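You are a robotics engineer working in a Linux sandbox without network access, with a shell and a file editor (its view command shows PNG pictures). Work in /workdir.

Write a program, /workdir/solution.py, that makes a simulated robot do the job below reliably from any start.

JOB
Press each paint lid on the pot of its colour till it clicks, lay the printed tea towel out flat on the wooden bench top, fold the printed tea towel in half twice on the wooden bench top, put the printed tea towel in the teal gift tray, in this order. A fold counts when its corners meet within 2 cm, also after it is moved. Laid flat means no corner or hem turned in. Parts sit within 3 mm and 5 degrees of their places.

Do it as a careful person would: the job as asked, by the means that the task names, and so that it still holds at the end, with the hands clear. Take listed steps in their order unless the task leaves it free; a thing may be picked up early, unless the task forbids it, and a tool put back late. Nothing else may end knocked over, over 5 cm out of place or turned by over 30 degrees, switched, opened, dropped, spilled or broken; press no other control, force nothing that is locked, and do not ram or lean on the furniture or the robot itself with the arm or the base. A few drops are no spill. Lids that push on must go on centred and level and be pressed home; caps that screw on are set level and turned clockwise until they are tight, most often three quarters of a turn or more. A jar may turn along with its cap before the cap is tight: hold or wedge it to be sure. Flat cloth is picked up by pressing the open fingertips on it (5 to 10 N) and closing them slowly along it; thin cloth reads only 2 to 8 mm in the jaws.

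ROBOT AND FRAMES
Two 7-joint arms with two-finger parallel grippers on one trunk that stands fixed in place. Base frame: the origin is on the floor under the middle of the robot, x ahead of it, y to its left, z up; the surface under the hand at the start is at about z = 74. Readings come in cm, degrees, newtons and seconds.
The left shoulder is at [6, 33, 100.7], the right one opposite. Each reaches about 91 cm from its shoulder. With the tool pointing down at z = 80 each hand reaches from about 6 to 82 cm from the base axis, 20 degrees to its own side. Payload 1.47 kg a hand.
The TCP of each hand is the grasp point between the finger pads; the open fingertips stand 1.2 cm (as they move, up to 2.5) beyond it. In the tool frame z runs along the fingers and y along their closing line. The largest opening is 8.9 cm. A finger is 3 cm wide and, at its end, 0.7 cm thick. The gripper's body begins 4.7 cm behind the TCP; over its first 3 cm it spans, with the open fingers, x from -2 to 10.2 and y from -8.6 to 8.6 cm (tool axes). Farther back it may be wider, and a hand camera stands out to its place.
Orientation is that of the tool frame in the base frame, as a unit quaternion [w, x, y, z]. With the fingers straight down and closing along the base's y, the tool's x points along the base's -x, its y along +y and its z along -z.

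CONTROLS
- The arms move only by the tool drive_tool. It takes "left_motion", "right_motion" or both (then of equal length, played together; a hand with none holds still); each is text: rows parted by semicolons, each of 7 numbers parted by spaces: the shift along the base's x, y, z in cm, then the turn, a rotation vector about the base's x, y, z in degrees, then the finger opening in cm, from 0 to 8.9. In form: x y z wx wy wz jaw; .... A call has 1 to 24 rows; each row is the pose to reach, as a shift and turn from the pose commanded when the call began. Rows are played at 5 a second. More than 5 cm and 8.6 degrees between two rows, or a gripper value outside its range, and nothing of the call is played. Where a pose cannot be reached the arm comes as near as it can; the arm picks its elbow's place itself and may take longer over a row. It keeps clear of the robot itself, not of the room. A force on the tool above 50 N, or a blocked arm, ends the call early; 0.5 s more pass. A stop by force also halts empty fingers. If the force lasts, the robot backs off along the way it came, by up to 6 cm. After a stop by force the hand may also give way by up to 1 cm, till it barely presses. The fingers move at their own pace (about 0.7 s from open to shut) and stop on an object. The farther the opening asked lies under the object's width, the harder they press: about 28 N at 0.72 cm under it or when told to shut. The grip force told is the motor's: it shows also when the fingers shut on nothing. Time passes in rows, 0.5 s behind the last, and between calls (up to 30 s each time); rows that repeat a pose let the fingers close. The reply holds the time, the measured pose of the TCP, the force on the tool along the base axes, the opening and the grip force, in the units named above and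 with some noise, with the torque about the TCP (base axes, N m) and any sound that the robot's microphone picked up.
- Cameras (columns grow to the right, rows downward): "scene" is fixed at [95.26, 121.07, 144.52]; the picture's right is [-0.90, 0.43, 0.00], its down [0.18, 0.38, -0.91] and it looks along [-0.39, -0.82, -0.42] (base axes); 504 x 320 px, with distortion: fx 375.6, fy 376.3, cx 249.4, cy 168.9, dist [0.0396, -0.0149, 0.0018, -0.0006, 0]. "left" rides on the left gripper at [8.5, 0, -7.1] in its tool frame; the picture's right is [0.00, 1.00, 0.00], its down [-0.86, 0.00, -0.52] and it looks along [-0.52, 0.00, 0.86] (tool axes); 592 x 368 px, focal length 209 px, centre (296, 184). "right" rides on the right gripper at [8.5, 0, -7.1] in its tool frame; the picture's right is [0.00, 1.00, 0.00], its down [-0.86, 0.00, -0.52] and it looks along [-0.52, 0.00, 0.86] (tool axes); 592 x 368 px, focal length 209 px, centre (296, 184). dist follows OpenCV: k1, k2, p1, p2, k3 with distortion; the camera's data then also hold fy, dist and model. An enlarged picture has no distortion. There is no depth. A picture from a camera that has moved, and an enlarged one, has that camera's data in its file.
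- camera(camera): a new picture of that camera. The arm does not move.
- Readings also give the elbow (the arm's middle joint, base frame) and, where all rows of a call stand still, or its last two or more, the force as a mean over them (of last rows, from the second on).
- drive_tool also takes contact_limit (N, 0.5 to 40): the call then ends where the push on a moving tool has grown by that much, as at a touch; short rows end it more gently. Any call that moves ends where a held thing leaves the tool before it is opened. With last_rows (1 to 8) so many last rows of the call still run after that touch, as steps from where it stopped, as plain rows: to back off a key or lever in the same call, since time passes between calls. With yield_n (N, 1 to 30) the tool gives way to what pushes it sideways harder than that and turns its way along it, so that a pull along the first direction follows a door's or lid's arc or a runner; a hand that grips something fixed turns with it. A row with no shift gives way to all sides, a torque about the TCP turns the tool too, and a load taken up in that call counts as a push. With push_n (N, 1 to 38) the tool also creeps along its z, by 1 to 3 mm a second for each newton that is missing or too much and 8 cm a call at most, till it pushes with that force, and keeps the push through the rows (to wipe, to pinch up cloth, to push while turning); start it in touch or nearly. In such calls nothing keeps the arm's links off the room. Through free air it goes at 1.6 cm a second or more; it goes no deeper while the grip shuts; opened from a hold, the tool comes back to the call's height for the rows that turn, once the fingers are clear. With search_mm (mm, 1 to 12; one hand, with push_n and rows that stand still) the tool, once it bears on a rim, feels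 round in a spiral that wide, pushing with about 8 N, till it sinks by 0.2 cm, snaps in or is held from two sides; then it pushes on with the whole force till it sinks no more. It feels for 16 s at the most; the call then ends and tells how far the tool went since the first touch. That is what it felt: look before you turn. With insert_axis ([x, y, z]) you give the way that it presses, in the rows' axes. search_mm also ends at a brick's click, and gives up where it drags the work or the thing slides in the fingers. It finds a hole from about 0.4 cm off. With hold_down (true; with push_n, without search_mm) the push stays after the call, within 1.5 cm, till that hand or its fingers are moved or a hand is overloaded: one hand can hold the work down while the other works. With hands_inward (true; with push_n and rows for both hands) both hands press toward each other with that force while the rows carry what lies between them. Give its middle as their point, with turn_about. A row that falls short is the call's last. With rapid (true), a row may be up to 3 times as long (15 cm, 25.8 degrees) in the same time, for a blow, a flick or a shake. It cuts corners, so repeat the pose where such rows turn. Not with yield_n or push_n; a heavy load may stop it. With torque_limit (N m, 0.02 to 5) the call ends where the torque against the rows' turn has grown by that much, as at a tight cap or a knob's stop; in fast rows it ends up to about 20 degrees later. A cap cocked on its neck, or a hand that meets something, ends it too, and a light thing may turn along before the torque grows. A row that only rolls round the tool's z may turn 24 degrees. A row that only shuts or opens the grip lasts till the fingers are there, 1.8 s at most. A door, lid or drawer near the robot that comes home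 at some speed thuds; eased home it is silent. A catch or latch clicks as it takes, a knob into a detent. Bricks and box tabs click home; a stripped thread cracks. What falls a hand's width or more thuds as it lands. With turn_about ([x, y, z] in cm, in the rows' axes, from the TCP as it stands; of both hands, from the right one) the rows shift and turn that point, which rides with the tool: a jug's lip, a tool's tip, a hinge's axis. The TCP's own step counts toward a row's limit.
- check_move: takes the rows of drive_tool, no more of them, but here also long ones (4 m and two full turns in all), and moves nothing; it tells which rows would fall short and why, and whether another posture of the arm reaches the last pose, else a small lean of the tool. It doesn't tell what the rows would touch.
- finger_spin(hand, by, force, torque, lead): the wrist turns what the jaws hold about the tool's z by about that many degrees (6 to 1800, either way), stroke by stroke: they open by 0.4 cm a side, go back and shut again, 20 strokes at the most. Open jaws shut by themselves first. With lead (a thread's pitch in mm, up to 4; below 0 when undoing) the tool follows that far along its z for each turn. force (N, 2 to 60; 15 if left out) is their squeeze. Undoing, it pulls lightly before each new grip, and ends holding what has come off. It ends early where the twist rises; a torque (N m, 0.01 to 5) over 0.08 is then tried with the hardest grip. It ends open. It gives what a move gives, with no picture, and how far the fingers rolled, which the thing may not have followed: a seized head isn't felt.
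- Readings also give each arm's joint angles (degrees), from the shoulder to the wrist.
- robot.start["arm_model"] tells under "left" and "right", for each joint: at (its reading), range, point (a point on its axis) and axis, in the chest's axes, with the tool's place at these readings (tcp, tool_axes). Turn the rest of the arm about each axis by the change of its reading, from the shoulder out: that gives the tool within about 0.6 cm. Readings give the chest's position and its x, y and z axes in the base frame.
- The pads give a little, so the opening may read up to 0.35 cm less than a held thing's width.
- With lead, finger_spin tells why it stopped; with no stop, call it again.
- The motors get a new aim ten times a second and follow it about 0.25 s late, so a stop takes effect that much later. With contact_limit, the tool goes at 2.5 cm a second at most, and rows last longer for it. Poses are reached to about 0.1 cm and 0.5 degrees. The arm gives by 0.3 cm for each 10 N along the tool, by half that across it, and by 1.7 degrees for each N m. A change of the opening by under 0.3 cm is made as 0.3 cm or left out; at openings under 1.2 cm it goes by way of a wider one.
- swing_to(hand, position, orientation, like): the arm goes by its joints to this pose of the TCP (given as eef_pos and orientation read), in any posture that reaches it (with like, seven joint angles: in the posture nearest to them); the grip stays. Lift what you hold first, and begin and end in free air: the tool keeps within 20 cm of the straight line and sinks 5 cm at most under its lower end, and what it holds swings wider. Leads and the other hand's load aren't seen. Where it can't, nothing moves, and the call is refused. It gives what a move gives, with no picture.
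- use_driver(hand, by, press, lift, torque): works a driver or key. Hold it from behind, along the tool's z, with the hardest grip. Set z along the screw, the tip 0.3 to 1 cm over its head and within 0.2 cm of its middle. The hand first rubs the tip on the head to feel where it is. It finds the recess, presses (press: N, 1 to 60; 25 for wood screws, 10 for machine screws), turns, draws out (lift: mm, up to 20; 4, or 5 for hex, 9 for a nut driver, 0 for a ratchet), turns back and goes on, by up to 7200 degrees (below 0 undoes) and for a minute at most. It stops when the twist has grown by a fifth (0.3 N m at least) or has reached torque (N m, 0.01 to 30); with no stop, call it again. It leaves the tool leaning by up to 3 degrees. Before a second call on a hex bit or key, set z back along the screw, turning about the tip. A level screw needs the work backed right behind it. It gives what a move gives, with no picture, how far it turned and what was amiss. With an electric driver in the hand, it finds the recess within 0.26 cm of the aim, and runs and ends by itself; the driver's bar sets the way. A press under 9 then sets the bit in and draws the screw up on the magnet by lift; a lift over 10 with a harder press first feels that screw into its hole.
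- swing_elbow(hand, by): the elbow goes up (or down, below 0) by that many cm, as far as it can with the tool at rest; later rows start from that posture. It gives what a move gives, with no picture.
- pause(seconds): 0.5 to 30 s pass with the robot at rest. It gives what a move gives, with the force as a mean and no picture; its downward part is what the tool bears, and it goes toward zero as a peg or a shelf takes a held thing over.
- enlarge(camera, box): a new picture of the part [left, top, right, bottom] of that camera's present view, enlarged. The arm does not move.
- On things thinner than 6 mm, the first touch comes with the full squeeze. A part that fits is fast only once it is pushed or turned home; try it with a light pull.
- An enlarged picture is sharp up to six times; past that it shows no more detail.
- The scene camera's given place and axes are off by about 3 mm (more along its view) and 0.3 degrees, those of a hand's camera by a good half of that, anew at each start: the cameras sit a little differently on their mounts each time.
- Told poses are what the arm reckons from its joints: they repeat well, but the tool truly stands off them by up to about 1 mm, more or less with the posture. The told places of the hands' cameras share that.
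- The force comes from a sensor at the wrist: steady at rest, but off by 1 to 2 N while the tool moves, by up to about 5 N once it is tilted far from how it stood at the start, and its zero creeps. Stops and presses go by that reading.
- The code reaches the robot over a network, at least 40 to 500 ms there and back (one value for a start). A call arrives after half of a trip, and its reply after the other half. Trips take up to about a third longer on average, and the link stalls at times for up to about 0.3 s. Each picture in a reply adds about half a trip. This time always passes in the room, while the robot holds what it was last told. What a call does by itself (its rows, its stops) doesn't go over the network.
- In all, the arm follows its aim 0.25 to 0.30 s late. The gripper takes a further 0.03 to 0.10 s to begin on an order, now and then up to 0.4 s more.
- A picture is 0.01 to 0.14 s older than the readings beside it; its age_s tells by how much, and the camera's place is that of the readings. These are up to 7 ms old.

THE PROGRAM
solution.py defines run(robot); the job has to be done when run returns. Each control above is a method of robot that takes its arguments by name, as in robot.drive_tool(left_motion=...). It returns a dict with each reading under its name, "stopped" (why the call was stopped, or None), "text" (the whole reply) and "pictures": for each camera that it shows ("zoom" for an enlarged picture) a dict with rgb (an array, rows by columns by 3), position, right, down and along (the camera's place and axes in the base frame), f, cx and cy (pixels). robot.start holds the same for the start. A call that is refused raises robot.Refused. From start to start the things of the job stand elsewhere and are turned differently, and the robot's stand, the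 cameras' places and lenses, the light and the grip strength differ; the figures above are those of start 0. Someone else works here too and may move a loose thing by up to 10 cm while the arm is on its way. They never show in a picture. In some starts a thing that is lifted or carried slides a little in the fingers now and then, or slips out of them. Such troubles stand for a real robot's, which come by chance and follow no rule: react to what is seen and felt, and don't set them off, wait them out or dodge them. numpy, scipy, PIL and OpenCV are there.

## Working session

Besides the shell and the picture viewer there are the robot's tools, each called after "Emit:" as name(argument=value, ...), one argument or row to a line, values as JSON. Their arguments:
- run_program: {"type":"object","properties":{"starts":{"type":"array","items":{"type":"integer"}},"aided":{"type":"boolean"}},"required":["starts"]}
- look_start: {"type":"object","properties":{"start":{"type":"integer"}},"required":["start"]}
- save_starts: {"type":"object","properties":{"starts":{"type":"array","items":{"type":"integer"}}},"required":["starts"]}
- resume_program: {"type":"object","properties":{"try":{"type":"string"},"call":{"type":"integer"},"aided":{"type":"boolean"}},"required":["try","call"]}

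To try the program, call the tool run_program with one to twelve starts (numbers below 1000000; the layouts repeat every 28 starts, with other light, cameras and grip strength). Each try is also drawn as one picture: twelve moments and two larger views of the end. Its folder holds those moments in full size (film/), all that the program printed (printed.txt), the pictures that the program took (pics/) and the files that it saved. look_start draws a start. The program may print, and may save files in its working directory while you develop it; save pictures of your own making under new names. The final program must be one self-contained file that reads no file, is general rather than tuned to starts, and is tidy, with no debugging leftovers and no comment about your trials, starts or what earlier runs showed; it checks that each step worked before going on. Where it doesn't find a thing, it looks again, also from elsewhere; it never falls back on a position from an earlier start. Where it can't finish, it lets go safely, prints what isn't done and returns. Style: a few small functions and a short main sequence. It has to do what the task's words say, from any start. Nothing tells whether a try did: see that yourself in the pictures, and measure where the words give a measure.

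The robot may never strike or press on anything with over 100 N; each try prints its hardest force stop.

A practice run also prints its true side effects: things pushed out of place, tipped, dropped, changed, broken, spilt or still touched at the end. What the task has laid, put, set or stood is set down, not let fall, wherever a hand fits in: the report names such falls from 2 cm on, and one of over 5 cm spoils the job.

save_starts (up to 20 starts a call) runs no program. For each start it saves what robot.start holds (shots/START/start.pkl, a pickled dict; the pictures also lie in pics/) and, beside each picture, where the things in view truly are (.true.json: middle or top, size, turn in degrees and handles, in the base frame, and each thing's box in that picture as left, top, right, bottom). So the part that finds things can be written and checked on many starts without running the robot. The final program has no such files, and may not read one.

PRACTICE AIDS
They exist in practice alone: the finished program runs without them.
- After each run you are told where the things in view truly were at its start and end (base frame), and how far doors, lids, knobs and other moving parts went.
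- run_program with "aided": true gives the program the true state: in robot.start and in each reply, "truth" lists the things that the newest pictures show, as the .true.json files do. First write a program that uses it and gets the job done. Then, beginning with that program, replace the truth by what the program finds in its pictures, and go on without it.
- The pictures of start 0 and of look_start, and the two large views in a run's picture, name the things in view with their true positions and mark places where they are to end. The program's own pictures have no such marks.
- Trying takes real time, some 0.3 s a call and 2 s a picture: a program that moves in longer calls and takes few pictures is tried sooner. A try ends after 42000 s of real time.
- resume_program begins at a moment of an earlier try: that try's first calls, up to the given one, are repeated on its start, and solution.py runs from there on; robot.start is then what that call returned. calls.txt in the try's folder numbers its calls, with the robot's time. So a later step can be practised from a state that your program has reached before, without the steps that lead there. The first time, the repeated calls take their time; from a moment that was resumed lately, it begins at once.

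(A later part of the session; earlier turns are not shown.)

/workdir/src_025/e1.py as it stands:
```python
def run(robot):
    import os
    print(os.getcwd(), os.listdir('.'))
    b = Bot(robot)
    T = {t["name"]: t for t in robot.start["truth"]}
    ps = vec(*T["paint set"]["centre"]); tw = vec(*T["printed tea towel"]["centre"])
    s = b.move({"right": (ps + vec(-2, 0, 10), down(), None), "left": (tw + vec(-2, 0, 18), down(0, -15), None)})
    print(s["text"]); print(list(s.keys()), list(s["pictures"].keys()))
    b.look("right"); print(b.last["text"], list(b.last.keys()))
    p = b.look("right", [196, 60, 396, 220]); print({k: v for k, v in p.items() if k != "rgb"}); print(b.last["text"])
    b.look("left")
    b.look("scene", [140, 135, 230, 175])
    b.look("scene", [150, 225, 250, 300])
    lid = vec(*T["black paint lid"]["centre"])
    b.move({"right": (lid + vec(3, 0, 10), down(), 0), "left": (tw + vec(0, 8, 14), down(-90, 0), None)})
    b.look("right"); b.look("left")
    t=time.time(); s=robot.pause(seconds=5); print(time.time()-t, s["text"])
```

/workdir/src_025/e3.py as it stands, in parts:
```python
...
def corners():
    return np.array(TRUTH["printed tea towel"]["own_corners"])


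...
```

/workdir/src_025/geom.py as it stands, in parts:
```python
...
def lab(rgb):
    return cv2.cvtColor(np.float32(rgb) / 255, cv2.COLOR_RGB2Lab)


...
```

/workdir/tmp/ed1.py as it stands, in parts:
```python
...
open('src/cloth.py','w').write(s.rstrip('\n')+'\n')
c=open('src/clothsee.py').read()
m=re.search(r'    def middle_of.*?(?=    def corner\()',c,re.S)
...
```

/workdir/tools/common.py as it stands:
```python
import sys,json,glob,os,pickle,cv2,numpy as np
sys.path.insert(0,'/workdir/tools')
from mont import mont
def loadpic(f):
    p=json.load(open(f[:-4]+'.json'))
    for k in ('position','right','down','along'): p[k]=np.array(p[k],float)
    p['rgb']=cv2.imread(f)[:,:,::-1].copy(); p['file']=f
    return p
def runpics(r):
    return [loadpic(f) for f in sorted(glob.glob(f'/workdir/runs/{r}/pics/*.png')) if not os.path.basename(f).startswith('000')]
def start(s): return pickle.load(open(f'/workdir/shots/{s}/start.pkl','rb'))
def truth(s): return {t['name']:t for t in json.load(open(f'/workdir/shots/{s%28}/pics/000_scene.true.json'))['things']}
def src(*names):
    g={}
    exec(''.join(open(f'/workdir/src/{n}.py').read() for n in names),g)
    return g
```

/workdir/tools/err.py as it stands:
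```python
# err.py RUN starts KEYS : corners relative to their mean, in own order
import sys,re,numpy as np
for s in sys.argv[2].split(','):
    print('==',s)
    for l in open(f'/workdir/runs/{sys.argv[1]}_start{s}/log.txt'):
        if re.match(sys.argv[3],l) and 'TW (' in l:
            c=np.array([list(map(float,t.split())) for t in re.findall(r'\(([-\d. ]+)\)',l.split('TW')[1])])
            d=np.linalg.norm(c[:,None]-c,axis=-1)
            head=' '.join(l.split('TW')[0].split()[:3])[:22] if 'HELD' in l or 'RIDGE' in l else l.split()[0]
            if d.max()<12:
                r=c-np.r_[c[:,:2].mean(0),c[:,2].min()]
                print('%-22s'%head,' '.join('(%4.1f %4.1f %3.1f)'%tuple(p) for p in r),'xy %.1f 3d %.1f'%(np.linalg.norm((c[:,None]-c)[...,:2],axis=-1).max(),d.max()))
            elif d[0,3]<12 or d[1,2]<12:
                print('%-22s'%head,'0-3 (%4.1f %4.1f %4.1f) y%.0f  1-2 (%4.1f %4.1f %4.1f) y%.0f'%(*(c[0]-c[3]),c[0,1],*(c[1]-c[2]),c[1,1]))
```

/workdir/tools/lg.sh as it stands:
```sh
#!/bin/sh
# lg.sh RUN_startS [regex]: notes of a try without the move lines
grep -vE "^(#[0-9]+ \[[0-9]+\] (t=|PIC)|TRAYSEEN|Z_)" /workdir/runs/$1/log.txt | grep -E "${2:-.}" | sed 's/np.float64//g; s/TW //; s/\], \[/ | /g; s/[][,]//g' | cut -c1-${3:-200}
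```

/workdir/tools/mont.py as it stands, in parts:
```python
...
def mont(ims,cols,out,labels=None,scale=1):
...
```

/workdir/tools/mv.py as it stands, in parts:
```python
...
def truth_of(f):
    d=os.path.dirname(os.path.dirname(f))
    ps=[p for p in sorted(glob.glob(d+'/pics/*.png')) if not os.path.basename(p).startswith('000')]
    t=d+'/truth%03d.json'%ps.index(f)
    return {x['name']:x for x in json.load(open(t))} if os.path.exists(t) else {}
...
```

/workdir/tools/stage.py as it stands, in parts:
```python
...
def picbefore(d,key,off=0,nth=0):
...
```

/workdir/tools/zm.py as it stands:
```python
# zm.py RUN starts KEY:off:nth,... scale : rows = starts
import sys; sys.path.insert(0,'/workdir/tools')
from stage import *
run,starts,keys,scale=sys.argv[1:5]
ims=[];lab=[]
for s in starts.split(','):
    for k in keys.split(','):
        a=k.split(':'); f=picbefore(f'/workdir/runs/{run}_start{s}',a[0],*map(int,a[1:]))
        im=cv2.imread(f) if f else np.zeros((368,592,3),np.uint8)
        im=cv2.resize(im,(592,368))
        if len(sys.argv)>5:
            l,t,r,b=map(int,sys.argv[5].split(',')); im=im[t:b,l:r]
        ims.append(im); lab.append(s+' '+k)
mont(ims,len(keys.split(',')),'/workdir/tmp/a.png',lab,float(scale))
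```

```bash
cd /workdir && for s in 141 160 125; do echo == $s; tools/lg.sh 025_start$s "VIEW_flat|COMBED|MIDDLE|TENT|HANG|FOLDED|ENDS|HELD|TAILS|DOWN|LAID|QUARTER|SPINE|HUNG|END|SETB|VARI" 230; done
```

```text
== 141
VARIANT {'drop': 2.8 'hang': 13.6 'slant': 15}
VIEW_flat 0 False None 0.19 (81.7 43.6 0.1) (74.3 42.7 0.1) (78.6 38.8 0.8) (80.2 42.9 1.3) xy 7.5 xyz 7.5 open 0.21 top 6.3 
COMBED 34.9 -9.23 (39.2 -19.0 0.1) (53.1 12.0 0.1) (84.6 5.8 1.6) (87.0 -24.3 0.1) xy 51.7 xyz 51.8 open 0.69 top 4.6
VIEW_flat 1 False 90.0 0.73 (39.2 -19.0 0.1) (53.1 12.0 0.1) (84.6 5.8 1.6) (87.0 -24.3 0.1) xy 51.7 xyz 51.8 open 0.69 top 4.6 (39.0 -18.7 (0.0)) (53.0 12.3 (0.0))
ENDS 1 3.0 51.93 11.86 39.46 -19.37 (39.2 -19.0 0.1) (53.1 12.0 0.1) (84.6 5.8 1.6) (87.0 -24.3 0.1) xy 51.7 xyz 51.8 open 0.69 top 4.6
HELD False 0.0 0.23 (42.6 -19.4 4.6) (53.1 12.0 0.1) (84.7 5.8 1.5) (86.9 -24.4 0.1) xy 49.7 xyz 49.7 open 0.67 top 4.6
ENDS 1 3.4 52.55 12.1 40.04 -19.01 (39.8 -19.3 1.4) (53.0 12.1 0.1) (84.7 5.8 1.5) (86.9 -24.4 0.1) xy 51.4 xyz 51.4 open 0.69 top 4.5
HELD True 0.23 0.23 (42.5 -20.3 2.7) (55.6 10.8 2.6) (84.7 5.8 1.5) (86.9 -24.4 0.1) xy 49.6 xyz 49.6 open 0.65 top 4.5
COMBED 34.9 -9.11 (81.2 -26.2 0.6) (82.1 8.5 0.3) (39.2 5.3 0.7) (42.6 -28.8 0.1) xy 54.3 xyz 54.3 open 0.9 top 1.8
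VIEW_flat 2 False 90.0 0.94 (81.2 -26.2 0.6) (82.1 8.5 0.3) (39.2 5.3 0.7) (42.6 -28.8 0.1) xy 54.3 xyz 54.3 open 0.9 top 1.8 (39.0 5.8 (0.0)) (43.0 -29.5 (0.0))
ENDS 1 3.0 38.8 5.6 42.82 -29.18 (81.2 -26.2 0.6) (82.1 8.5 0.3) (39.2 5.3 0.7) (42.6 -28.8 0.1) xy 54.3 xyz 54.3 open 0.9 top 1.8
HELD True 0.27 0.2 (80.8 -26.2 0.6) (81.7 8.8 0.3) (41.9 4.6 3.7) (45.5 -27.1 3.7) xy 51.0 xyz 51.1 open 0.86 top 4.8
COMBED 34.9 -9.11 (39.9 -29.1 0.4) (38.7 6.3 0.1) (80.5 7.5 0.7) (80.8 -25.5 0.6) xy 54.7 xyz 54.7 open 0.92 top 1.7
VIEW_flat 3 False 90.0 0.96 (39.9 -29.1 0.4) (38.7 6.3 0.1) (80.5 7.5 0.7) (80.8 -25.5 0.6) xy 54.7 xyz 54.7 open 0.92 top 1.7 (38.8 6.4 (0.0)) (39.8 -28.8 (0.0))
ENDS 1 3.0 38.48 6.19 40.19 -29.04 (39.9 -29.1 0.4) (38.7 6.3 0.1) (80.5 7.5 0.7) (80.8 -25.5 0.6) xy 54.7 xyz 54.7 open 0.92 top 1.7
HELD True 0.23 0.23 (43.0 -29.0 2.7) (41.5 6.3 2.7) (79.8 7.7 0.7) (80.1 -25.4 0.5) xy 52.0 xyz 52.0 open 0.86 top 4.0
COMBED 34.9 -9.11 (86.8 -26.9 1.5) (87.4 8.0 1.6) (39.4 9.9 0.5) (38.4 -24.2 0.1) xy 60.0 xyz 60.0 open 0.99 top 1.7
VIEW_flat 4 True False 1.05 (86.8 -26.9 1.5) (87.4 8.0 1.6) (39.4 9.9 0.5) (38.4 -24.2 0.1) xy 60.0 xyz 60.0 open 0.99 top 1.7 (38.4 -25.1 (0.0)) (39.4 10.4 (0.0)) (88.3 8.2 (0.76)) (87.4 -26.7 (0.82))
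MIDDLE 62.99 -8.16 -2.83 -1.44 -0.74 -0.89 -0.61 -0.34 -0.18 0.7 -1.3 -0.57 -0.44 -0.23 0.51 0.08 0.12 1.01 0.38 0.15 1.39 -0.13 -0.63 -0.02 -0.27 (86.8 -26.9 1.5) (87.4 8.0 1.6) (39.4 9.9 0.5) (38.4 -24.2 0.1) xy 60.0 xyz 60.0 op
TENT 62.8 -8.15 0.23 0.23 (84.9 -26.6 1.5) (84.8 8.6 1.6) (41.4 9.2 0.5) (41.1 -24.7 0.1) xy 56.3 xyz 56.3 open 0.9 top 3.7
HANG (29.6 -28.8 2.3) (29.2 6.3 3.8) (27.0 4.9 3.2) (27.8 -29.0 5.1) xy 35.3 xyz 35.4 open 0.09 top 27.3
FOLDED 37.13 25.22 869.48 (36.0 -28.5 0.4) (37.5 6.8 0.1) (37.8 5.0 1.0) (39.0 -28.6 0.3) xy 35.4 xyz 35.4 open 0.52 top 1.5
ENDS 2 3.2 61.8 7.06 37.34 6.66 (36.0 -28.5 0.4) (37.5 6.8 0.1) (37.8 5.0 1.0) (39.0 -28.6 0.3) xy 35.4 xyz 35.4 open 0.52 top 1.5
HELD True 0.66 0.31 (36.0 -28.1 0.5) (38.6 -0.4 7.9) (37.9 -0.5 9.3) (38.9 -28.1 0.3) xy 27.8 xyz 29.0 open 0.44 top 9.7
HANG (23.0 -16.9 4.0) (26.3 -15.4 36.5) (26.5 -15.8 37.9) (26.4 -14.2 3.5) xy 4.3 xyz 34.4 open 0.07 top 38.7
TAILS 37.4 -5.13 39.2 7.53 39.1 -18.3 24.53 (39.8 -17.8 0.3) (52.3 -15.5 12.9) (52.5 -15.9 14.3) (40.0 -15.0 1.0) xy 12.8 xyz 19.0 open 0.28 top 15.1
DOWN 41.49 2.84 41.36 -16.48 (39.2 -17.8 0.2) (41.3 -17.2 2.6) (41.4 -17.7 4.0) (39.4 -15.0 1.0) xy 3.4 xyz 4.5 open 0.26 top 4.8
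LAID 39.01 7.54 39.19 -19.19 (39.2 -17.9 0.5) (39.8 -17.4 0.5) (40.4 -17.6 1.6) (39.5 -15.0 0.9) xy 2.9 xyz 2.9 open 0.26 top 2.9
FOLDED 17.99 26.21 445.84 (39.2 -17.9 0.5) (39.8 -17.4 0.5) (40.4 -17.6 1.6) (39.5 -15.0 0.9) xy 2.9 xyz 2.9 open 0.26 top 2.9
QUARTER 52.49 -5.3 17.21 1.13
SPINEHELD 0.43 1.09 (38.6 -18.1 0.6) (39.3 -17.6 0.6) (40.0 -17.7 1.6) (38.9 -15.1 0.9) xy 3.0 xyz 3.0 open 0.23 top 5.6
HUNG (35.7 23.9 1.0) (36.4 26.5 1.0) (30.5 15.4 7.2) (34.3 19.3 3.4) xy 12.6 xyz 14.0 open 0.12 top 22.7
DOWN (34.7 23.8 1.1) (36.1 26.1 0.7) (37.4 15.7 0.6) (36.9 21.6 1.5) xy 10.5 xyz 10.5 open 0.23 top 6.4
END (34.7 23.8 1.0) (36.1 26.1 0.7) (37.4 15.7 0.5) (36.9 21.6 1.5) xy 10.5 xyz 10.5 open 0.26 top 6.4
== 160
VARIANT {'drop': 2.8 'hang': 13.6 'slant': 15}
VIEW_flat 0 False None 0.24 (67.8 36.0 0.1) (60.4 36.1 0.1) (64.1 31.7 0.8) (66.2 35.6 1.3) xy 7.4 xyz 7.4 open 0.21 top 6.3 (50.3 27.2 (0.75))
COMBED 28.0 -8.54 (29.2 -25.4 0.1) (30.3 9.3 0.1) (76.9 7.6 0.1) (78.4 -25.3 0.1) xy 59.3 xyz 59.3 open 0.98 top 1.6
VIEW_flat 1 False 90.0 1.05 (29.2 -25.4 0.1) (30.3 9.3 0.1) (76.9 7.6 0.1) (78.4 -25.3 0.1) xy 59.3 xyz 59.3 open 0.98 top 1.6 (28.2 -25.6 (0.0)) (30.2 9.4 (0.0)) (78.9 -26.7 (0.09))
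ENDS 1 3.0 30.41 9.42 29.06 -25.89 (29.2 -25.4 0.1) (30.3 9.3 0.1) (76.9 7.6 0.1) (78.4 -25.3 0.1) xy 59.3 xyz 59.3 open 0.98 top 1.6
HELD True 0.23 0.28 (32.0 -25.4 2.8) (33.3 9.2 2.6) (76.8 7.6 0.1) (78.2 -25.5 0.1) xy 56.7 xyz 56.8 open 0.94 top 4.1
COMBED 28.0 -8.54 (80.7 -25.3 1.3) (78.2 9.0 1.8) (31.0 7.9 1.1) (32.3 -26.0 0.9) xy 59.8 xyz 59.8 open 1.0 top 1.8
VIEW_flat 2 True 90.0 1.06 (80.7 -25.3 1.3) (78.2 9.0 1.8) (31.0 7.9 1.1) (32.3 -26.0 0.9) xy 59.8 xyz 59.8 open 1.0 top 1.8 (30.2 8.2 (0.0)) (31.4 -27.3 (0.0)) (79.4 9.1 (0.0)) (81.7 -25.5 (0.0))
MIDDLE 55.07 -8.73 0.65 -0.39 -0.82 -0.16 -0.29 -0.4 -0.07 -0.33 0.03 0.43 -0.83 -0.27 -0.37 -0.31 0.03 0.49 0.31 1.2 0.59 1.69 -0.68 -0.08 -0.21 0.34 (80.7 -25.3 1.3) (78.2 9.0 1.8) (31.0 7.9 1.1) (32.3 -26.0 0.9) xy 59.8 xyz 59.
TENT 55.06 -8.73 0.23 0.23 (78.6 -25.3 1.3) (76.2 9.3 1.9) (32.9 7.6 1.1) (34.7 -26.3 0.9) xy 56.3 xyz 56.3 open 0.91 top 3.9
HANG (20.6 -25.3 2.2) (20.4 8.8 4.2) (17.1 7.8 3.5) (18.6 -25.8 5.1) xy 34.6 xyz 34.7 open 0.08 top 27.4
FOLDED 37.16 25.85 895.04 (28.6 -25.3 0.1) (29.9 9.5 0.1) (30.5 7.9 1.5) (32.0 -25.8 1.1) xy 35.4 xyz 35.4 open 0.51 top 1.6
ENDS 2 3.2 54.04 9.94 30.01 9.31 (28.6 -25.3 0.1) (29.9 9.5 0.1) (30.5 7.9 1.5) (32.0 -25.8 1.1) xy 35.4 xyz 35.4 open 0.51 top 1.6
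HELD True 0.21 0.23 (28.6 -25.1 0.1) (30.4 2.3 8.0) (30.6 2.2 9.2) (31.9 -25.6 1.1) xy 27.9 xyz 29.0 open 0.44 top 10.2
HANG (12.6 -15.2 4.3) (16.7 -13.4 36.7) (16.8 -13.3 38.0) (16.8 -12.5 3.5) xy 5.0 xyz 34.5 open 0.09 top 39.0
TAILS 30.0 -2.55 30.7 8.19 31.3 -17.79 24.08 (32.0 -17.4 0.8) (45.0 -13.4 12.9) (45.1 -13.2 14.2) (31.8 -13.7 0.1) xy 13.8 xyz 19.4 open 0.29 top 15.3
DOWN 33.11 2.88 33.49 -15.96 (30.8 -17.3 0.7) (33.5 -17.5 2.8) (33.6 -17.3 4.1) (31.0 -13.7 0.1) xy 4.5 xyz 6.0 open 0.26 top 5.0
LAID 29.93 8.21 30.88 -18.46 (30.9 -17.6 0.3) (32.2 -18.3 0.4) (33.2 -17.2 1.8) (30.9 -13.7 0.1) xy 4.8 xyz 4.8 open 0.27 top 3.7
FOLDED 19.08 27.26 469.72 (30.9 -17.6 0.3) (32.2 -18.3 0.4) (33.2 -17.2 1.8) (30.9 -13.7 0.1) xy 4.8 xyz 4.8 open 0.27 top 3.7
QUARTER 43.99 -4.47 17.71 3.92
SPINEHELD 0.39 0.6 (31.2 -18.2 0.4) (32.7 -18.9 0.4) (33.9 -17.7 1.7) (31.0 -14.3 0.1) xy 4.9 xyz 4.9 open 0.23 top 5.7
HUNG (20.6 18.5 5.3) (20.5 17.6 7.2) (18.2 18.8 8.4) (24.3 23.7 3.8) xy 7.8 xyz 9.1 open 0.08 top 22.8
DOWN (25.1 17.8 0.6) (26.4 17.0 0.7) (27.8 18.1 1.9) (23.7 23.3 2.8) xy 6.9 xyz 7.2 open 0.24 top 5.0
END (25.1 17.8 0.6) (26.4 17.0 0.7) (27.8 18.1 1.9) (23.7 23.3 2.8) xy 6.9 xyz 7.2 open 0.27 top 3.1
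== 125
VARIANT {'drop': 2.8 'hang': 12.2 'slant': 15}
VIEW_flat 0 False None 0.22 (66.8 48.2 0.1) (59.8 46.1 0.1) (64.6 43.0 0.8) (65.5 47.3 1.3) xy 7.3 xyz 7.3 open 0.21 top 6.3 
SETBACK the fingers did not get the towel 'flatten' 'take_diagonal' 'trail' 'take_anywhere'
VIEW_flat 0 False None 0.29 (44.7 2.3 2.3) (52.5 7.4 0.4) (65.1 21.6 0.6) (52.8 25.7 0.5) xy 28.1 xyz 28.1 open 0.26 top 6.6 
SETBACK the fingers did not get the corner 'flatten' 'take_ear'
VIEW_flat 0 False None 0.34 (23.6 -20.8 0.3) (38.1 -3.5 1.4) (26.5 19.3 0.1) (34.2 9.4 0.6) xy 40.2 xyz 40.2 open 0.34 top 3.3 
COMBED 28.0 0.0 (29.6 -16.1 0.3) (31.2 18.7 0.1) (74.6 17.6 1.0) (74.0 -16.2 0.6) xy 56.2 xyz 56.2 open 0.92 top 1.6
VIEW_flat 1 False 90.0 0.96 (29.6 -16.1 0.3) (31.2 18.7 0.1) (74.6 17.6 1.0) (74.0 -16.2 0.6) xy 56.2 xyz 56.2 open 0.92 top 1.6 (29.4 -15.5 (0.0)) (30.7 19.8 (0.0))
ENDS 1 3.0 30.93 19.04 29.79 -15.96 (29.6 -16.1 0.3) (31.2 18.7 0.1) (74.6 17.6 1.0) (74.0 -16.2 0.6) xy 56.2 xyz 56.2 open 0.92 top 1.6
HELD True 0.28 0.28 (32.8 -15.8 3.7) (33.8 18.8 2.6) (74.3 17.8 1.0) (73.7 -16.4 0.6) xy 53.4 xyz 53.5 open 0.88 top 4.0
COMBED 28.0 0.0 (79.3 -17.2 0.1) (78.3 17.5 1.6) (29.9 18.2 0.6) (29.8 -16.9 0.1) xy 60.8 xyz 60.8 open 1.0 top 1.6
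VIEW_flat 2 True 90.0 1.05 (79.3 -17.2 0.1) (78.3 17.5 1.6) (29.9 18.2 0.6) (29.8 -16.9 0.1) xy 60.8 xyz 60.8 open 1.0 top 1.6 (30.0 -16.5 (0.0)) (30.0 18.9 (0.0)) (79.5 -16.4 (0.0)) (79.8 18.1 (0.0))
MIDDLE 54.18 1.14 -1.47 -0.87 -0.47 -0.28 -0.24 -0.09 0.07 0.82 -0.79 -0.17 -0.13 -0.01 0.14 0.63 0.22 1.11 0.01 0.5 1.34 -0.58 -0.06 0.03 -0.17 (79.3 -17.2 0.1) (78.3 17.5 1.6) (29.9 18.2 0.6) (29.8 -16.9 0.1) xy 60.8 xyz 60.8 op
TENT 54.2 1.14 0.25 0.25 (77.3 -17.4 0.1) (76.3 17.4 1.6) (32.0 17.8 0.5) (32.0 -17.3 0.1) xy 57.4 xyz 57.4 open 0.92 top 3.6
HANG (20.0 -18.4 2.6) (21.0 16.3 4.0) (19.4 16.0 3.1) (18.5 -18.9 4.8) xy 35.3 xyz 35.3 open 0.09 top 27.3
FOLDED 36.6 24.6 852.6 (29.8 -18.5 0.5) (29.5 16.5 0.1) (29.9 15.7 1.0) (31.0 -19.0 0.1) xy 35.5 xyz 35.5 open 0.5 top 2.5
ENDS 2 3.2 54.5 17.9 29.3 16.5 (29.8 -18.5 0.5) (29.5 16.5 0.1) (29.9 15.7 1.0) (31.0 -19.0 0.1) xy 35.5 xyz 35.5 open 0.5 top 2.5
HELD True 0.25 0.19 (29.6 -17.8 0.5) (34.6 16.7 0.3) (31.0 9.4 9.4) (30.8 -18.3 0.2) xy 35.2 xyz 35.2 open 0.44 top 9.9
HANG (18.7 19.7 -4.3) (9.1 22.2 15.1) (17.3 -4.4 38.2) (15.4 -3.1 4.1) xy 27.8 xyz 48.9 open 0.1 top 38.6
TAILS 30.0 6.0 24.3 22.9 33.0 -5.9 25.19 (21.8 15.3 0.1) (38.5 21.7 3.0) (45.0 -4.4 14.5) (33.1 -5.6 0.8) xy 30.4 xyz 33.7 open 0.36 top 14.9
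SETBACK the lower half is out of shape 'second_fold'
VIEW_flat 0 False None 0.35 (46.6 14.6 0.1) (52.3 19.7 2.4) (57.9 -7.4 3.5) (48.2 -6.9 0.8) xy 27.7 xyz 27.7 open 0.33 top 5.8 (48.0 -6.3 (0.0))
```

```bash
cd /workdir && python tools/zm.py 025 141,160,125 Z_tent:2:0,Z_tent:1:0,FOLDED:1:0 0.75 2>&1 | tail -3; cat tools/stage.py
```

```text
# stage.py RUN KEY cols scale [offset] [nth] : montage of the picture taken just before the log line starting with KEY
import sys,re; sys.path.insert(0,'/workdir/tools')
from common import *
def picbefore(d,key,off=0,nth=0):
    k=None;ks=[]
    for l in open(d+'/log.txt'):
        m=re.search(r'PIC (\d+)',l)
        if m: k=int(m.group(1))
        if l.startswith(key): ks.append(k)
    if len(ks)<=nth or not ks: return None
    ps=[p for p in sorted(glob.glob(d+'/pics/*.png')) if not os.path.basename(p).startswith('000')]
    return ps[ks[nth]+off]
if __name__=='__main__':
    run,key,cols,scale=sys.argv[1],sys.argv[2],int(sys.argv[3]),float(sys.argv[4])
    off=int(sys.argv[5]) if len(sys.argv)>5 else 0
    nth=int(sys.argv[6]) if len(sys.argv)>6 else 0
    fs=[];lab=[]
    for d in sorted(glob.glob(f'/workdir/runs/{run}_start*'),key=lambda d:int(d.split('start')[-1])):
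        f=picbefore(d,key,off,nth)
        if f: fs.append(f); lab.append(d.split('start')[-1]+' '+os.path.basename(f))
    mont(fs,cols,'/workdir/tmp/a.png',lab,scale)
```

```bash
cd /workdir; python tools/err.py 022 85,86,88,91,97,99,102,104,107,108,109,111 "HELD|TAILS|DOWN|LAID|SPINEHELD|END " | cut -c1-150; grep -n "QUARTER" -B4 runs/022_start{85,104,111,109}/log.txt | cut -c1-150
```

```text
== 85
DOWN                   0-3 ( 2.2  0.5  1.8) y-28  1-2 ( 2.0 -0.5  0.3) y6
LAID                   0-3 ( 0.7  0.3  1.8) y-28  1-2 ( 1.3 -0.4  0.1) y6
HELD True 0.19         0-3 ( 0.5  0.3  1.7) y-28  1-2 ( 0.9  0.1 -0.4) y-0
TAILS                  0-3 ( 1.5 -1.7 -1.1) y-19  1-2 (-0.1  0.9 -0.5) y-15
DOWN                   (-0.1 -0.8 0.0) ( 0.7  0.5 0.9) ( 0.8 -0.3 1.4) (-1.4  0.7 0.5) xy 2.4 3d 2.6
LAID                   ( 0.4 -1.1 0.0) ( 0.3  0.9 0.7) ( 0.1 -0.2 1.4) (-0.9  0.4 0.4) xy 2.0 3d 2.1
SPINEHELD 0.35 1.12    ( 0.3 -1.5 0.0) ( 0.5  1.3 0.6) ( 0.2  0.2 1.4) (-1.1  0.0 0.7) xy 2.8 3d 2.9
DOWN                   (-0.9 -1.1 0.0) ( 1.4 -0.3 1.3) ( 0.6  0.8 1.3) (-1.2  0.5 1.0) xy 2.7 3d 2.8
== 86
== 88
DOWN                   0-3 (-2.6  0.7 -1.0) y-32  1-2 (-1.9  1.6 -2.0) y2
LAID                   0-3 (-0.5  0.7 -0.3) y-32  1-2 ( 0.1  1.2 -1.7) y2
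HELD True 0.33         0-3 (-0.3  0.6 -0.3) y-32  1-2 ( 1.3  0.1 -2.5) y-5
TAILS                  0-3 (-0.1 -0.3  0.5) y-21  1-2 (-0.2  1.0 -2.5) y-18
DOWN                   (-1.1 -0.3 0.2) ( 1.0  0.6 1.0) ( 1.2 -0.4 3.5) (-1.0  0.1 0.0) xy 2.3 3d 4.2
LAID                   (-0.4 -0.4 0.2) ( 0.4  0.8 0.3) ( 0.2 -0.4 2.6) (-0.3  0.0 0.0) xy 1.4 3d 2.7
SPINEHELD 0.41 0.89    (-0.5 -0.4 0.2) ( 0.2  0.9 0.3) ( 0.5 -0.4 2.3) (-0.4 -0.0 0.0) xy 1.5 3d 2.5
DOWN                   (-1.4 -0.1 0.4) ( 1.9  0.6 0.2) ( 1.2 -1.2 1.5) (-1.6  0.7 0.0) xy 3.5 3d 3.7
END                    (-1.4 -0.1 0.4) ( 1.9  0.6 0.2) ( 1.2 -1.2 1.6) (-1.6  0.7 0.0) xy 3.5 3d 3.7
== 91
DOWN                   0-3 (-3.2  0.9  0.0) y-45  1-2 (-2.2  0.6 -0.4) y-11
LAID                   0-3 (-2.3  0.6  0.0) y-45  1-2 ( 0.4  0.8  0.0) y-11
HELD False 0.23        0-3 (-2.3  0.5  0.0) y-45  1-2 ( 0.4  7.1 -10.3) y-11
HELD True 0.34         0-3 (-2.2  0.4 -0.1) y-45  1-2 ( 0.4  0.1 -2.8) y-18
TAILS                  0-3 (-0.1 -0.7  0.1) y-33  1-2 ( 0.0  0.1 -2.8) y-32
DOWN                   (-1.2 -0.5 0.1) ( 1.1  0.1 0.6) ( 1.1  0.1 3.4) (-0.9  0.1 0.0) xy 2.4 3d 4.1
LAID                   (-0.7 -0.4 0.1) ( 1.3  0.3 0.3) (-0.3 -0.1 2.4) (-0.4  0.2 0.0) xy 2.1 3d 2.7
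SPINEHELD 0.34 1.25    (-0.7 -0.5 0.1) ( 1.3  0.3 0.4) (-0.2  0.0 2.2) (-0.4  0.1 0.0) xy 2.2 3d 2.4
DOWN                   (-0.9 -0.3 0.2) ( 0.6  0.0 0.3) ( 1.2 -0.5 1.6) (-0.9  0.7 0.0) xy 2.5 3d 3.0
END                    (-0.9 -0.3 0.2) ( 0.6  0.0 0.3) ( 1.2 -0.5 1.6) (-0.9  0.7 0.0) xy 2.5 3d 3.0
== 97
== 99
== 102
== 104
DOWN                   0-3 ( 2.4  0.7  1.2) y-25  1-2 ( 2.5 -2.9  0.0) y7
LAID                   0-3 ( 0.1  0.5  0.2) y-25  1-2 ( 2.0 -2.8  0.1) y7
HELD False 0.2         0-3 ( 0.1  0.4  0.2) y-25  1-2 ( 1.3 -2.1  1.2) y7
HELD True 0.33         0-3 ( 0.1  0.4  0.2) y-25  1-2 ( 0.2 -2.7 -0.8) y1
TAILS                  0-3 ( 2.5 -2.6  0.0) y-16  1-2 ( 3.3  0.3 -0.9) y-12
DOWN                   ( 0.1 -1.7 0.1) ( 2.4  0.5 0.2) (-0.4 -0.3 0.2) (-2.2  1.4 0.0) xy 4.7 3d 4.7
LAID                   ( 0.1 -1.5 0.0) ( 2.4  0.2 0.1) (-0.4 -0.3 0.0) (-2.2  1.6 0.2) xy 4.8 3d 4.8
SPINEHELD 0.44 0.73    ( 0.0 -1.4 0.0) ( 2.5  0.2 0.0) (-0.3 -0.4 0.0) (-2.3  1.6 0.2) xy 5.0 3d 5.0
DOWN                   ( 0.2 -1.4 0.2) ( 1.7 -0.4 0.0) ( 0.0 -0.3 0.1) (-2.1  2.1 0.2) xy 4.5 3d 4.6
END                    ( 0.2 -1.4 0.2) ( 1.7 -0.4 0.0) ( 0.0 -0.3 0.1) (-2.1  2.1 0.2) xy 4.5 3d 4.6
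== 107
== 108
== 109
DOWN                   0-3 ( 1.8  0.4  0.4) y15  1-2 ( 2.5 -0.9  0.4) y-20
LAID                   0-3 ( 0.2 -0.3  1.1) y15  1-2 ( 2.2 -0.3  0.3) y-20
HELD True 1.04         0-3 (-1.9  0.0  1.7) y8  1-2 ( 2.2 -0.3  0.2) y-19
TAILS                  0-3 ( 0.2 -1.7  1.9) y-6  1-2 ( 1.2  1.0 -0.7) y-6
DOWN                   ( 0.6 -0.9 2.0) ( 0.2  0.5 0.0) (-0.9 -0.6 0.4) ( 0.2  0.9 0.3) xy 1.9 3d 2.5
LAID                   (-0.3 -0.9 1.8) ( 0.6  0.6 0.0) (-0.5 -0.6 0.5) ( 0.3  0.8 0.3) xy 1.8 3d 2.5
SPINEHELD 0.44 1.04    ( 0.6 -0.7 1.5) (-0.0  0.9 0.0) (-1.2 -0.1 0.3) ( 0.6 -0.1 0.2) xy 1.9 3d 2.3
== 111
DOWN                   0-3 ( 1.8 -0.5  1.1) y-30  1-2 ( 2.0  0.1  0.9) y6
LAID                   0-3 ( 1.1 -0.3  0.1) y-29  1-2 ( 0.3  0.1  0.3) y6
HELD True 0.45         0-3 ( 0.8 -0.3  0.3) y-29  1-2 (-0.8  0.0  0.1) y-1
TAILS                  0-3 ( 0.9 -1.5 -0.3) y-19  1-2 ( 0.0 -1.1  0.3) y-18
DOWN                   (-0.6 -0.2 0.0) ( 0.9 -1.1 1.7) ( 0.9 -0.1 1.4) (-1.4  1.6 1.2) xy 3.5 3d 3.6
LAID                   ( 0.3 -0.2 0.0) ( 0.3 -1.0 0.6) ( 0.0 -0.0 0.3) (-0.7  1.3 0.2) xy 2.5 3d 2.5
SPINEHELD 0.38 0.53    ( 0.2 -0.2 0.0) ( 0.5 -0.9 0.2) (-0.0 -0.1 0.4) (-0.7  1.1 0.3) xy 2.3 3d 2.3
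DOWN                   (-1.1  0.5 0.2) ( 1.6 -1.7 0.0) (-0.2 -0.3 0.3) (-0.4  1.5 0.2) xy 3.8 3d 3.8
END                    (-1.1  0.5 0.2) ( 1.6 -1.7 0.0) (-0.2 -0.3 0.3) (-0.4  1.5 0.2) xy 3.8 3d 3.8
runs/022_start85/log.txt-157-#117 [2247] PIC 41 left [[36.9, -19.1, 74.1], [36.8, -17.1, 74.8], [36.6, -18.2, 75.5], [35.6, -17.6, 74.5]] 0.26 76.6
runs/022_start85/log.txt-158-TRAYSEEN [44.74, 27.67] [22.27, 29.59] 1.55 [44.8, 27.6, 74.4] -88.0
runs/022_start85/log.txt-159-#118 [2250] PIC 42 right [[36.9, -19.1, 74.1], [36.8, -17.1, 74.8], [36.6, -18.2, 75.5], [35.6, -17.6, 74.5]] 0.26 76.6
runs/022_start85/log.txt-160-FOLDED [18.45, 25.32] 436.24 TW (36.9 -19.1 0.1) (36.8 -17.1 0.8) (36.6 -18.2 1.5) (35.6 -17.6 0.5) xy 2.0 xyz 2.1 open 0
runs/022_start85/log.txt:161:QUARTER [48.63, -5.8] 16.96 4.01
--
runs/022_start104/log.txt-174-#130 [2254] PIC 45 left [[32.2, -16.1, 74.4], [34.5, -14.4, 74.5], [31.7, -14.9, 74.4], [29.9, -13.0, 74.6]] 0.26 77.4
runs/022_start104/log.txt-175-TRAYSEEN [34.79, 30.62] [29.77, 21.8] 88.7 [34.6, 30.4, 74.4] -91.0
runs/022_start104/log.txt-176-#131 [2258] PIC 46 right [[32.2, -16.1, 74.4], [34.5, -14.4, 74.5], [31.7, -14.9, 74.4], [29.9, -13.0, 74.6]] 0.26 77.4
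runs/022_start104/log.txt-177-FOLDED [18.42, 26.09] 438.72 TW (32.2 -16.1 0.4) (34.5 -14.4 0.5) (31.7 -14.9 0.4) (29.9 -13.0 0.6) xy 4.8 xyz 4.8 open 
runs/022_start104/log.txt:178:QUARTER [43.53, -2.86] 16.86 1.33
--
runs/022_start111/log.txt-159-#119 [2268] PIC 41 left [[37.1, -19.1, 74.1], [37.1, -19.9, 74.7], [36.8, -18.9, 74.4], [36.1, -17.6, 74.3]] 0.26 76.4
runs/022_start111/log.txt-160-TRAYSEEN [44.23, 26.77] [29.73, 23.09] 86.42 [45.1, 26.6, 74.4] -93.0
runs/022_start111/log.txt-161-#120 [2270] PIC 42 right [[37.1, -19.1, 74.1], [37.1, -19.9, 74.7], [36.8, -18.9, 74.4], [36.1, -17.6, 74.3]] 0.26 76.4
runs/022_start111/log.txt-162-FOLDED [18.14, 26.55] 448.64 TW (37.1 -19.1 0.1) (37.1 -19.9 0.7) (36.8 -18.9 0.4) (36.1 -17.6 0.3) xy 2.5 xyz 2.5 open 
runs/022_start111/log.txt:163:QUARTER [48.71, -6.73] 16.99 3.01
--
runs/022_start109/log.txt-235-#177 [3296] PIC 55 left [[36.7, -8.0, 75.9], [37.6, -6.5, 74.1], [36.5, -7.7, 74.6], [37.3, -6.3, 74.4]] 0.28 76.3
runs/022_start109/log.txt-236-TRAYSEEN [45.07, 37.64] [22.5, 29.85] 1.68 [44.9, 37.5, 74.4] -88.0
runs/022_start109/log.txt-237-#178 [3299] PIC 56 right [[36.7, -8.0, 75.9], [37.6, -6.5, 74.1], [36.5, -7.7, 74.6], [37.3, -6.3, 74.4]] 0.28 76.3
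runs/022_start109/log.txt-238-FOLDED [19.39, 27.65] 488.96 TW (36.7 -8.0 1.9) (37.6 -6.5 0.1) (36.5 -7.7 0.6) (37.3 -6.3 0.4) xy 1.8 xyz 2.5 open 0.28
runs/022_start109/log.txt:239:QUARTER [46.88, 5.29] 18.06 5.91
```

```bash
cd /workdir && python - <<'E'
import sys; sys.path.insert(0,'tools')
from stage import *
G=src('base','geom','dev','clothsee')
import json
def truth_of(f):
    d=os.path.dirname(os.path.dirname(f))
    ps=[p for p in sorted(glob.glob(d+'/pics/*.png')) if not os.path.basename(p).startswith('000')]
    t=d+'/truth%03d.json'%ps.index(f)
    return {x['name']:x for x in json.load(open(t))} if os.path.exists(t) else {}
ims=[];lab=[]
for s in (85,104,111,88):
    d=f'/workdir/runs/022_start{s}'
    for key,nth in (('FOLDED',0),('TAILS',1),('FOLDED',1)):
        f=picbefore(d,key,0,nth); pic=loadpic(f); im=cv2.imread(f)
        tw=truth_of(f)['printed tea towel']
        for i,c in enumerate(tw['own_corners']):
            p=G['project'](pic,np.array(c)); cv2.circle(im,tuple(int(v) for v in p),2,[(0,0,255),(0,200,0),(255,0,0),(255,0,255)][i],-1)
        ims.append(im); lab.append(f'{s} {key}')
print(tw)
mont(ims,3,'tmp/a.png',lab,0.95)
E
```

```text
{'name': 'printed tea towel', 'centre': [40.2, -9.4, 74.6], 'corners': [[32.3, 2.7, 74.2], [32.4, -21.4, 74.3], [49.5, -21.6, 75.1], [47.8, 3.3, 75.6]], 'top_z': 77.6, 'own_corners': [[32.4, -21.4, 74.3], [33.2, -20.2, 74.4], [33.0, -21.4, 76.7], [32.5, -21.0, 74.1]], 'lies_open': 0.25}
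```

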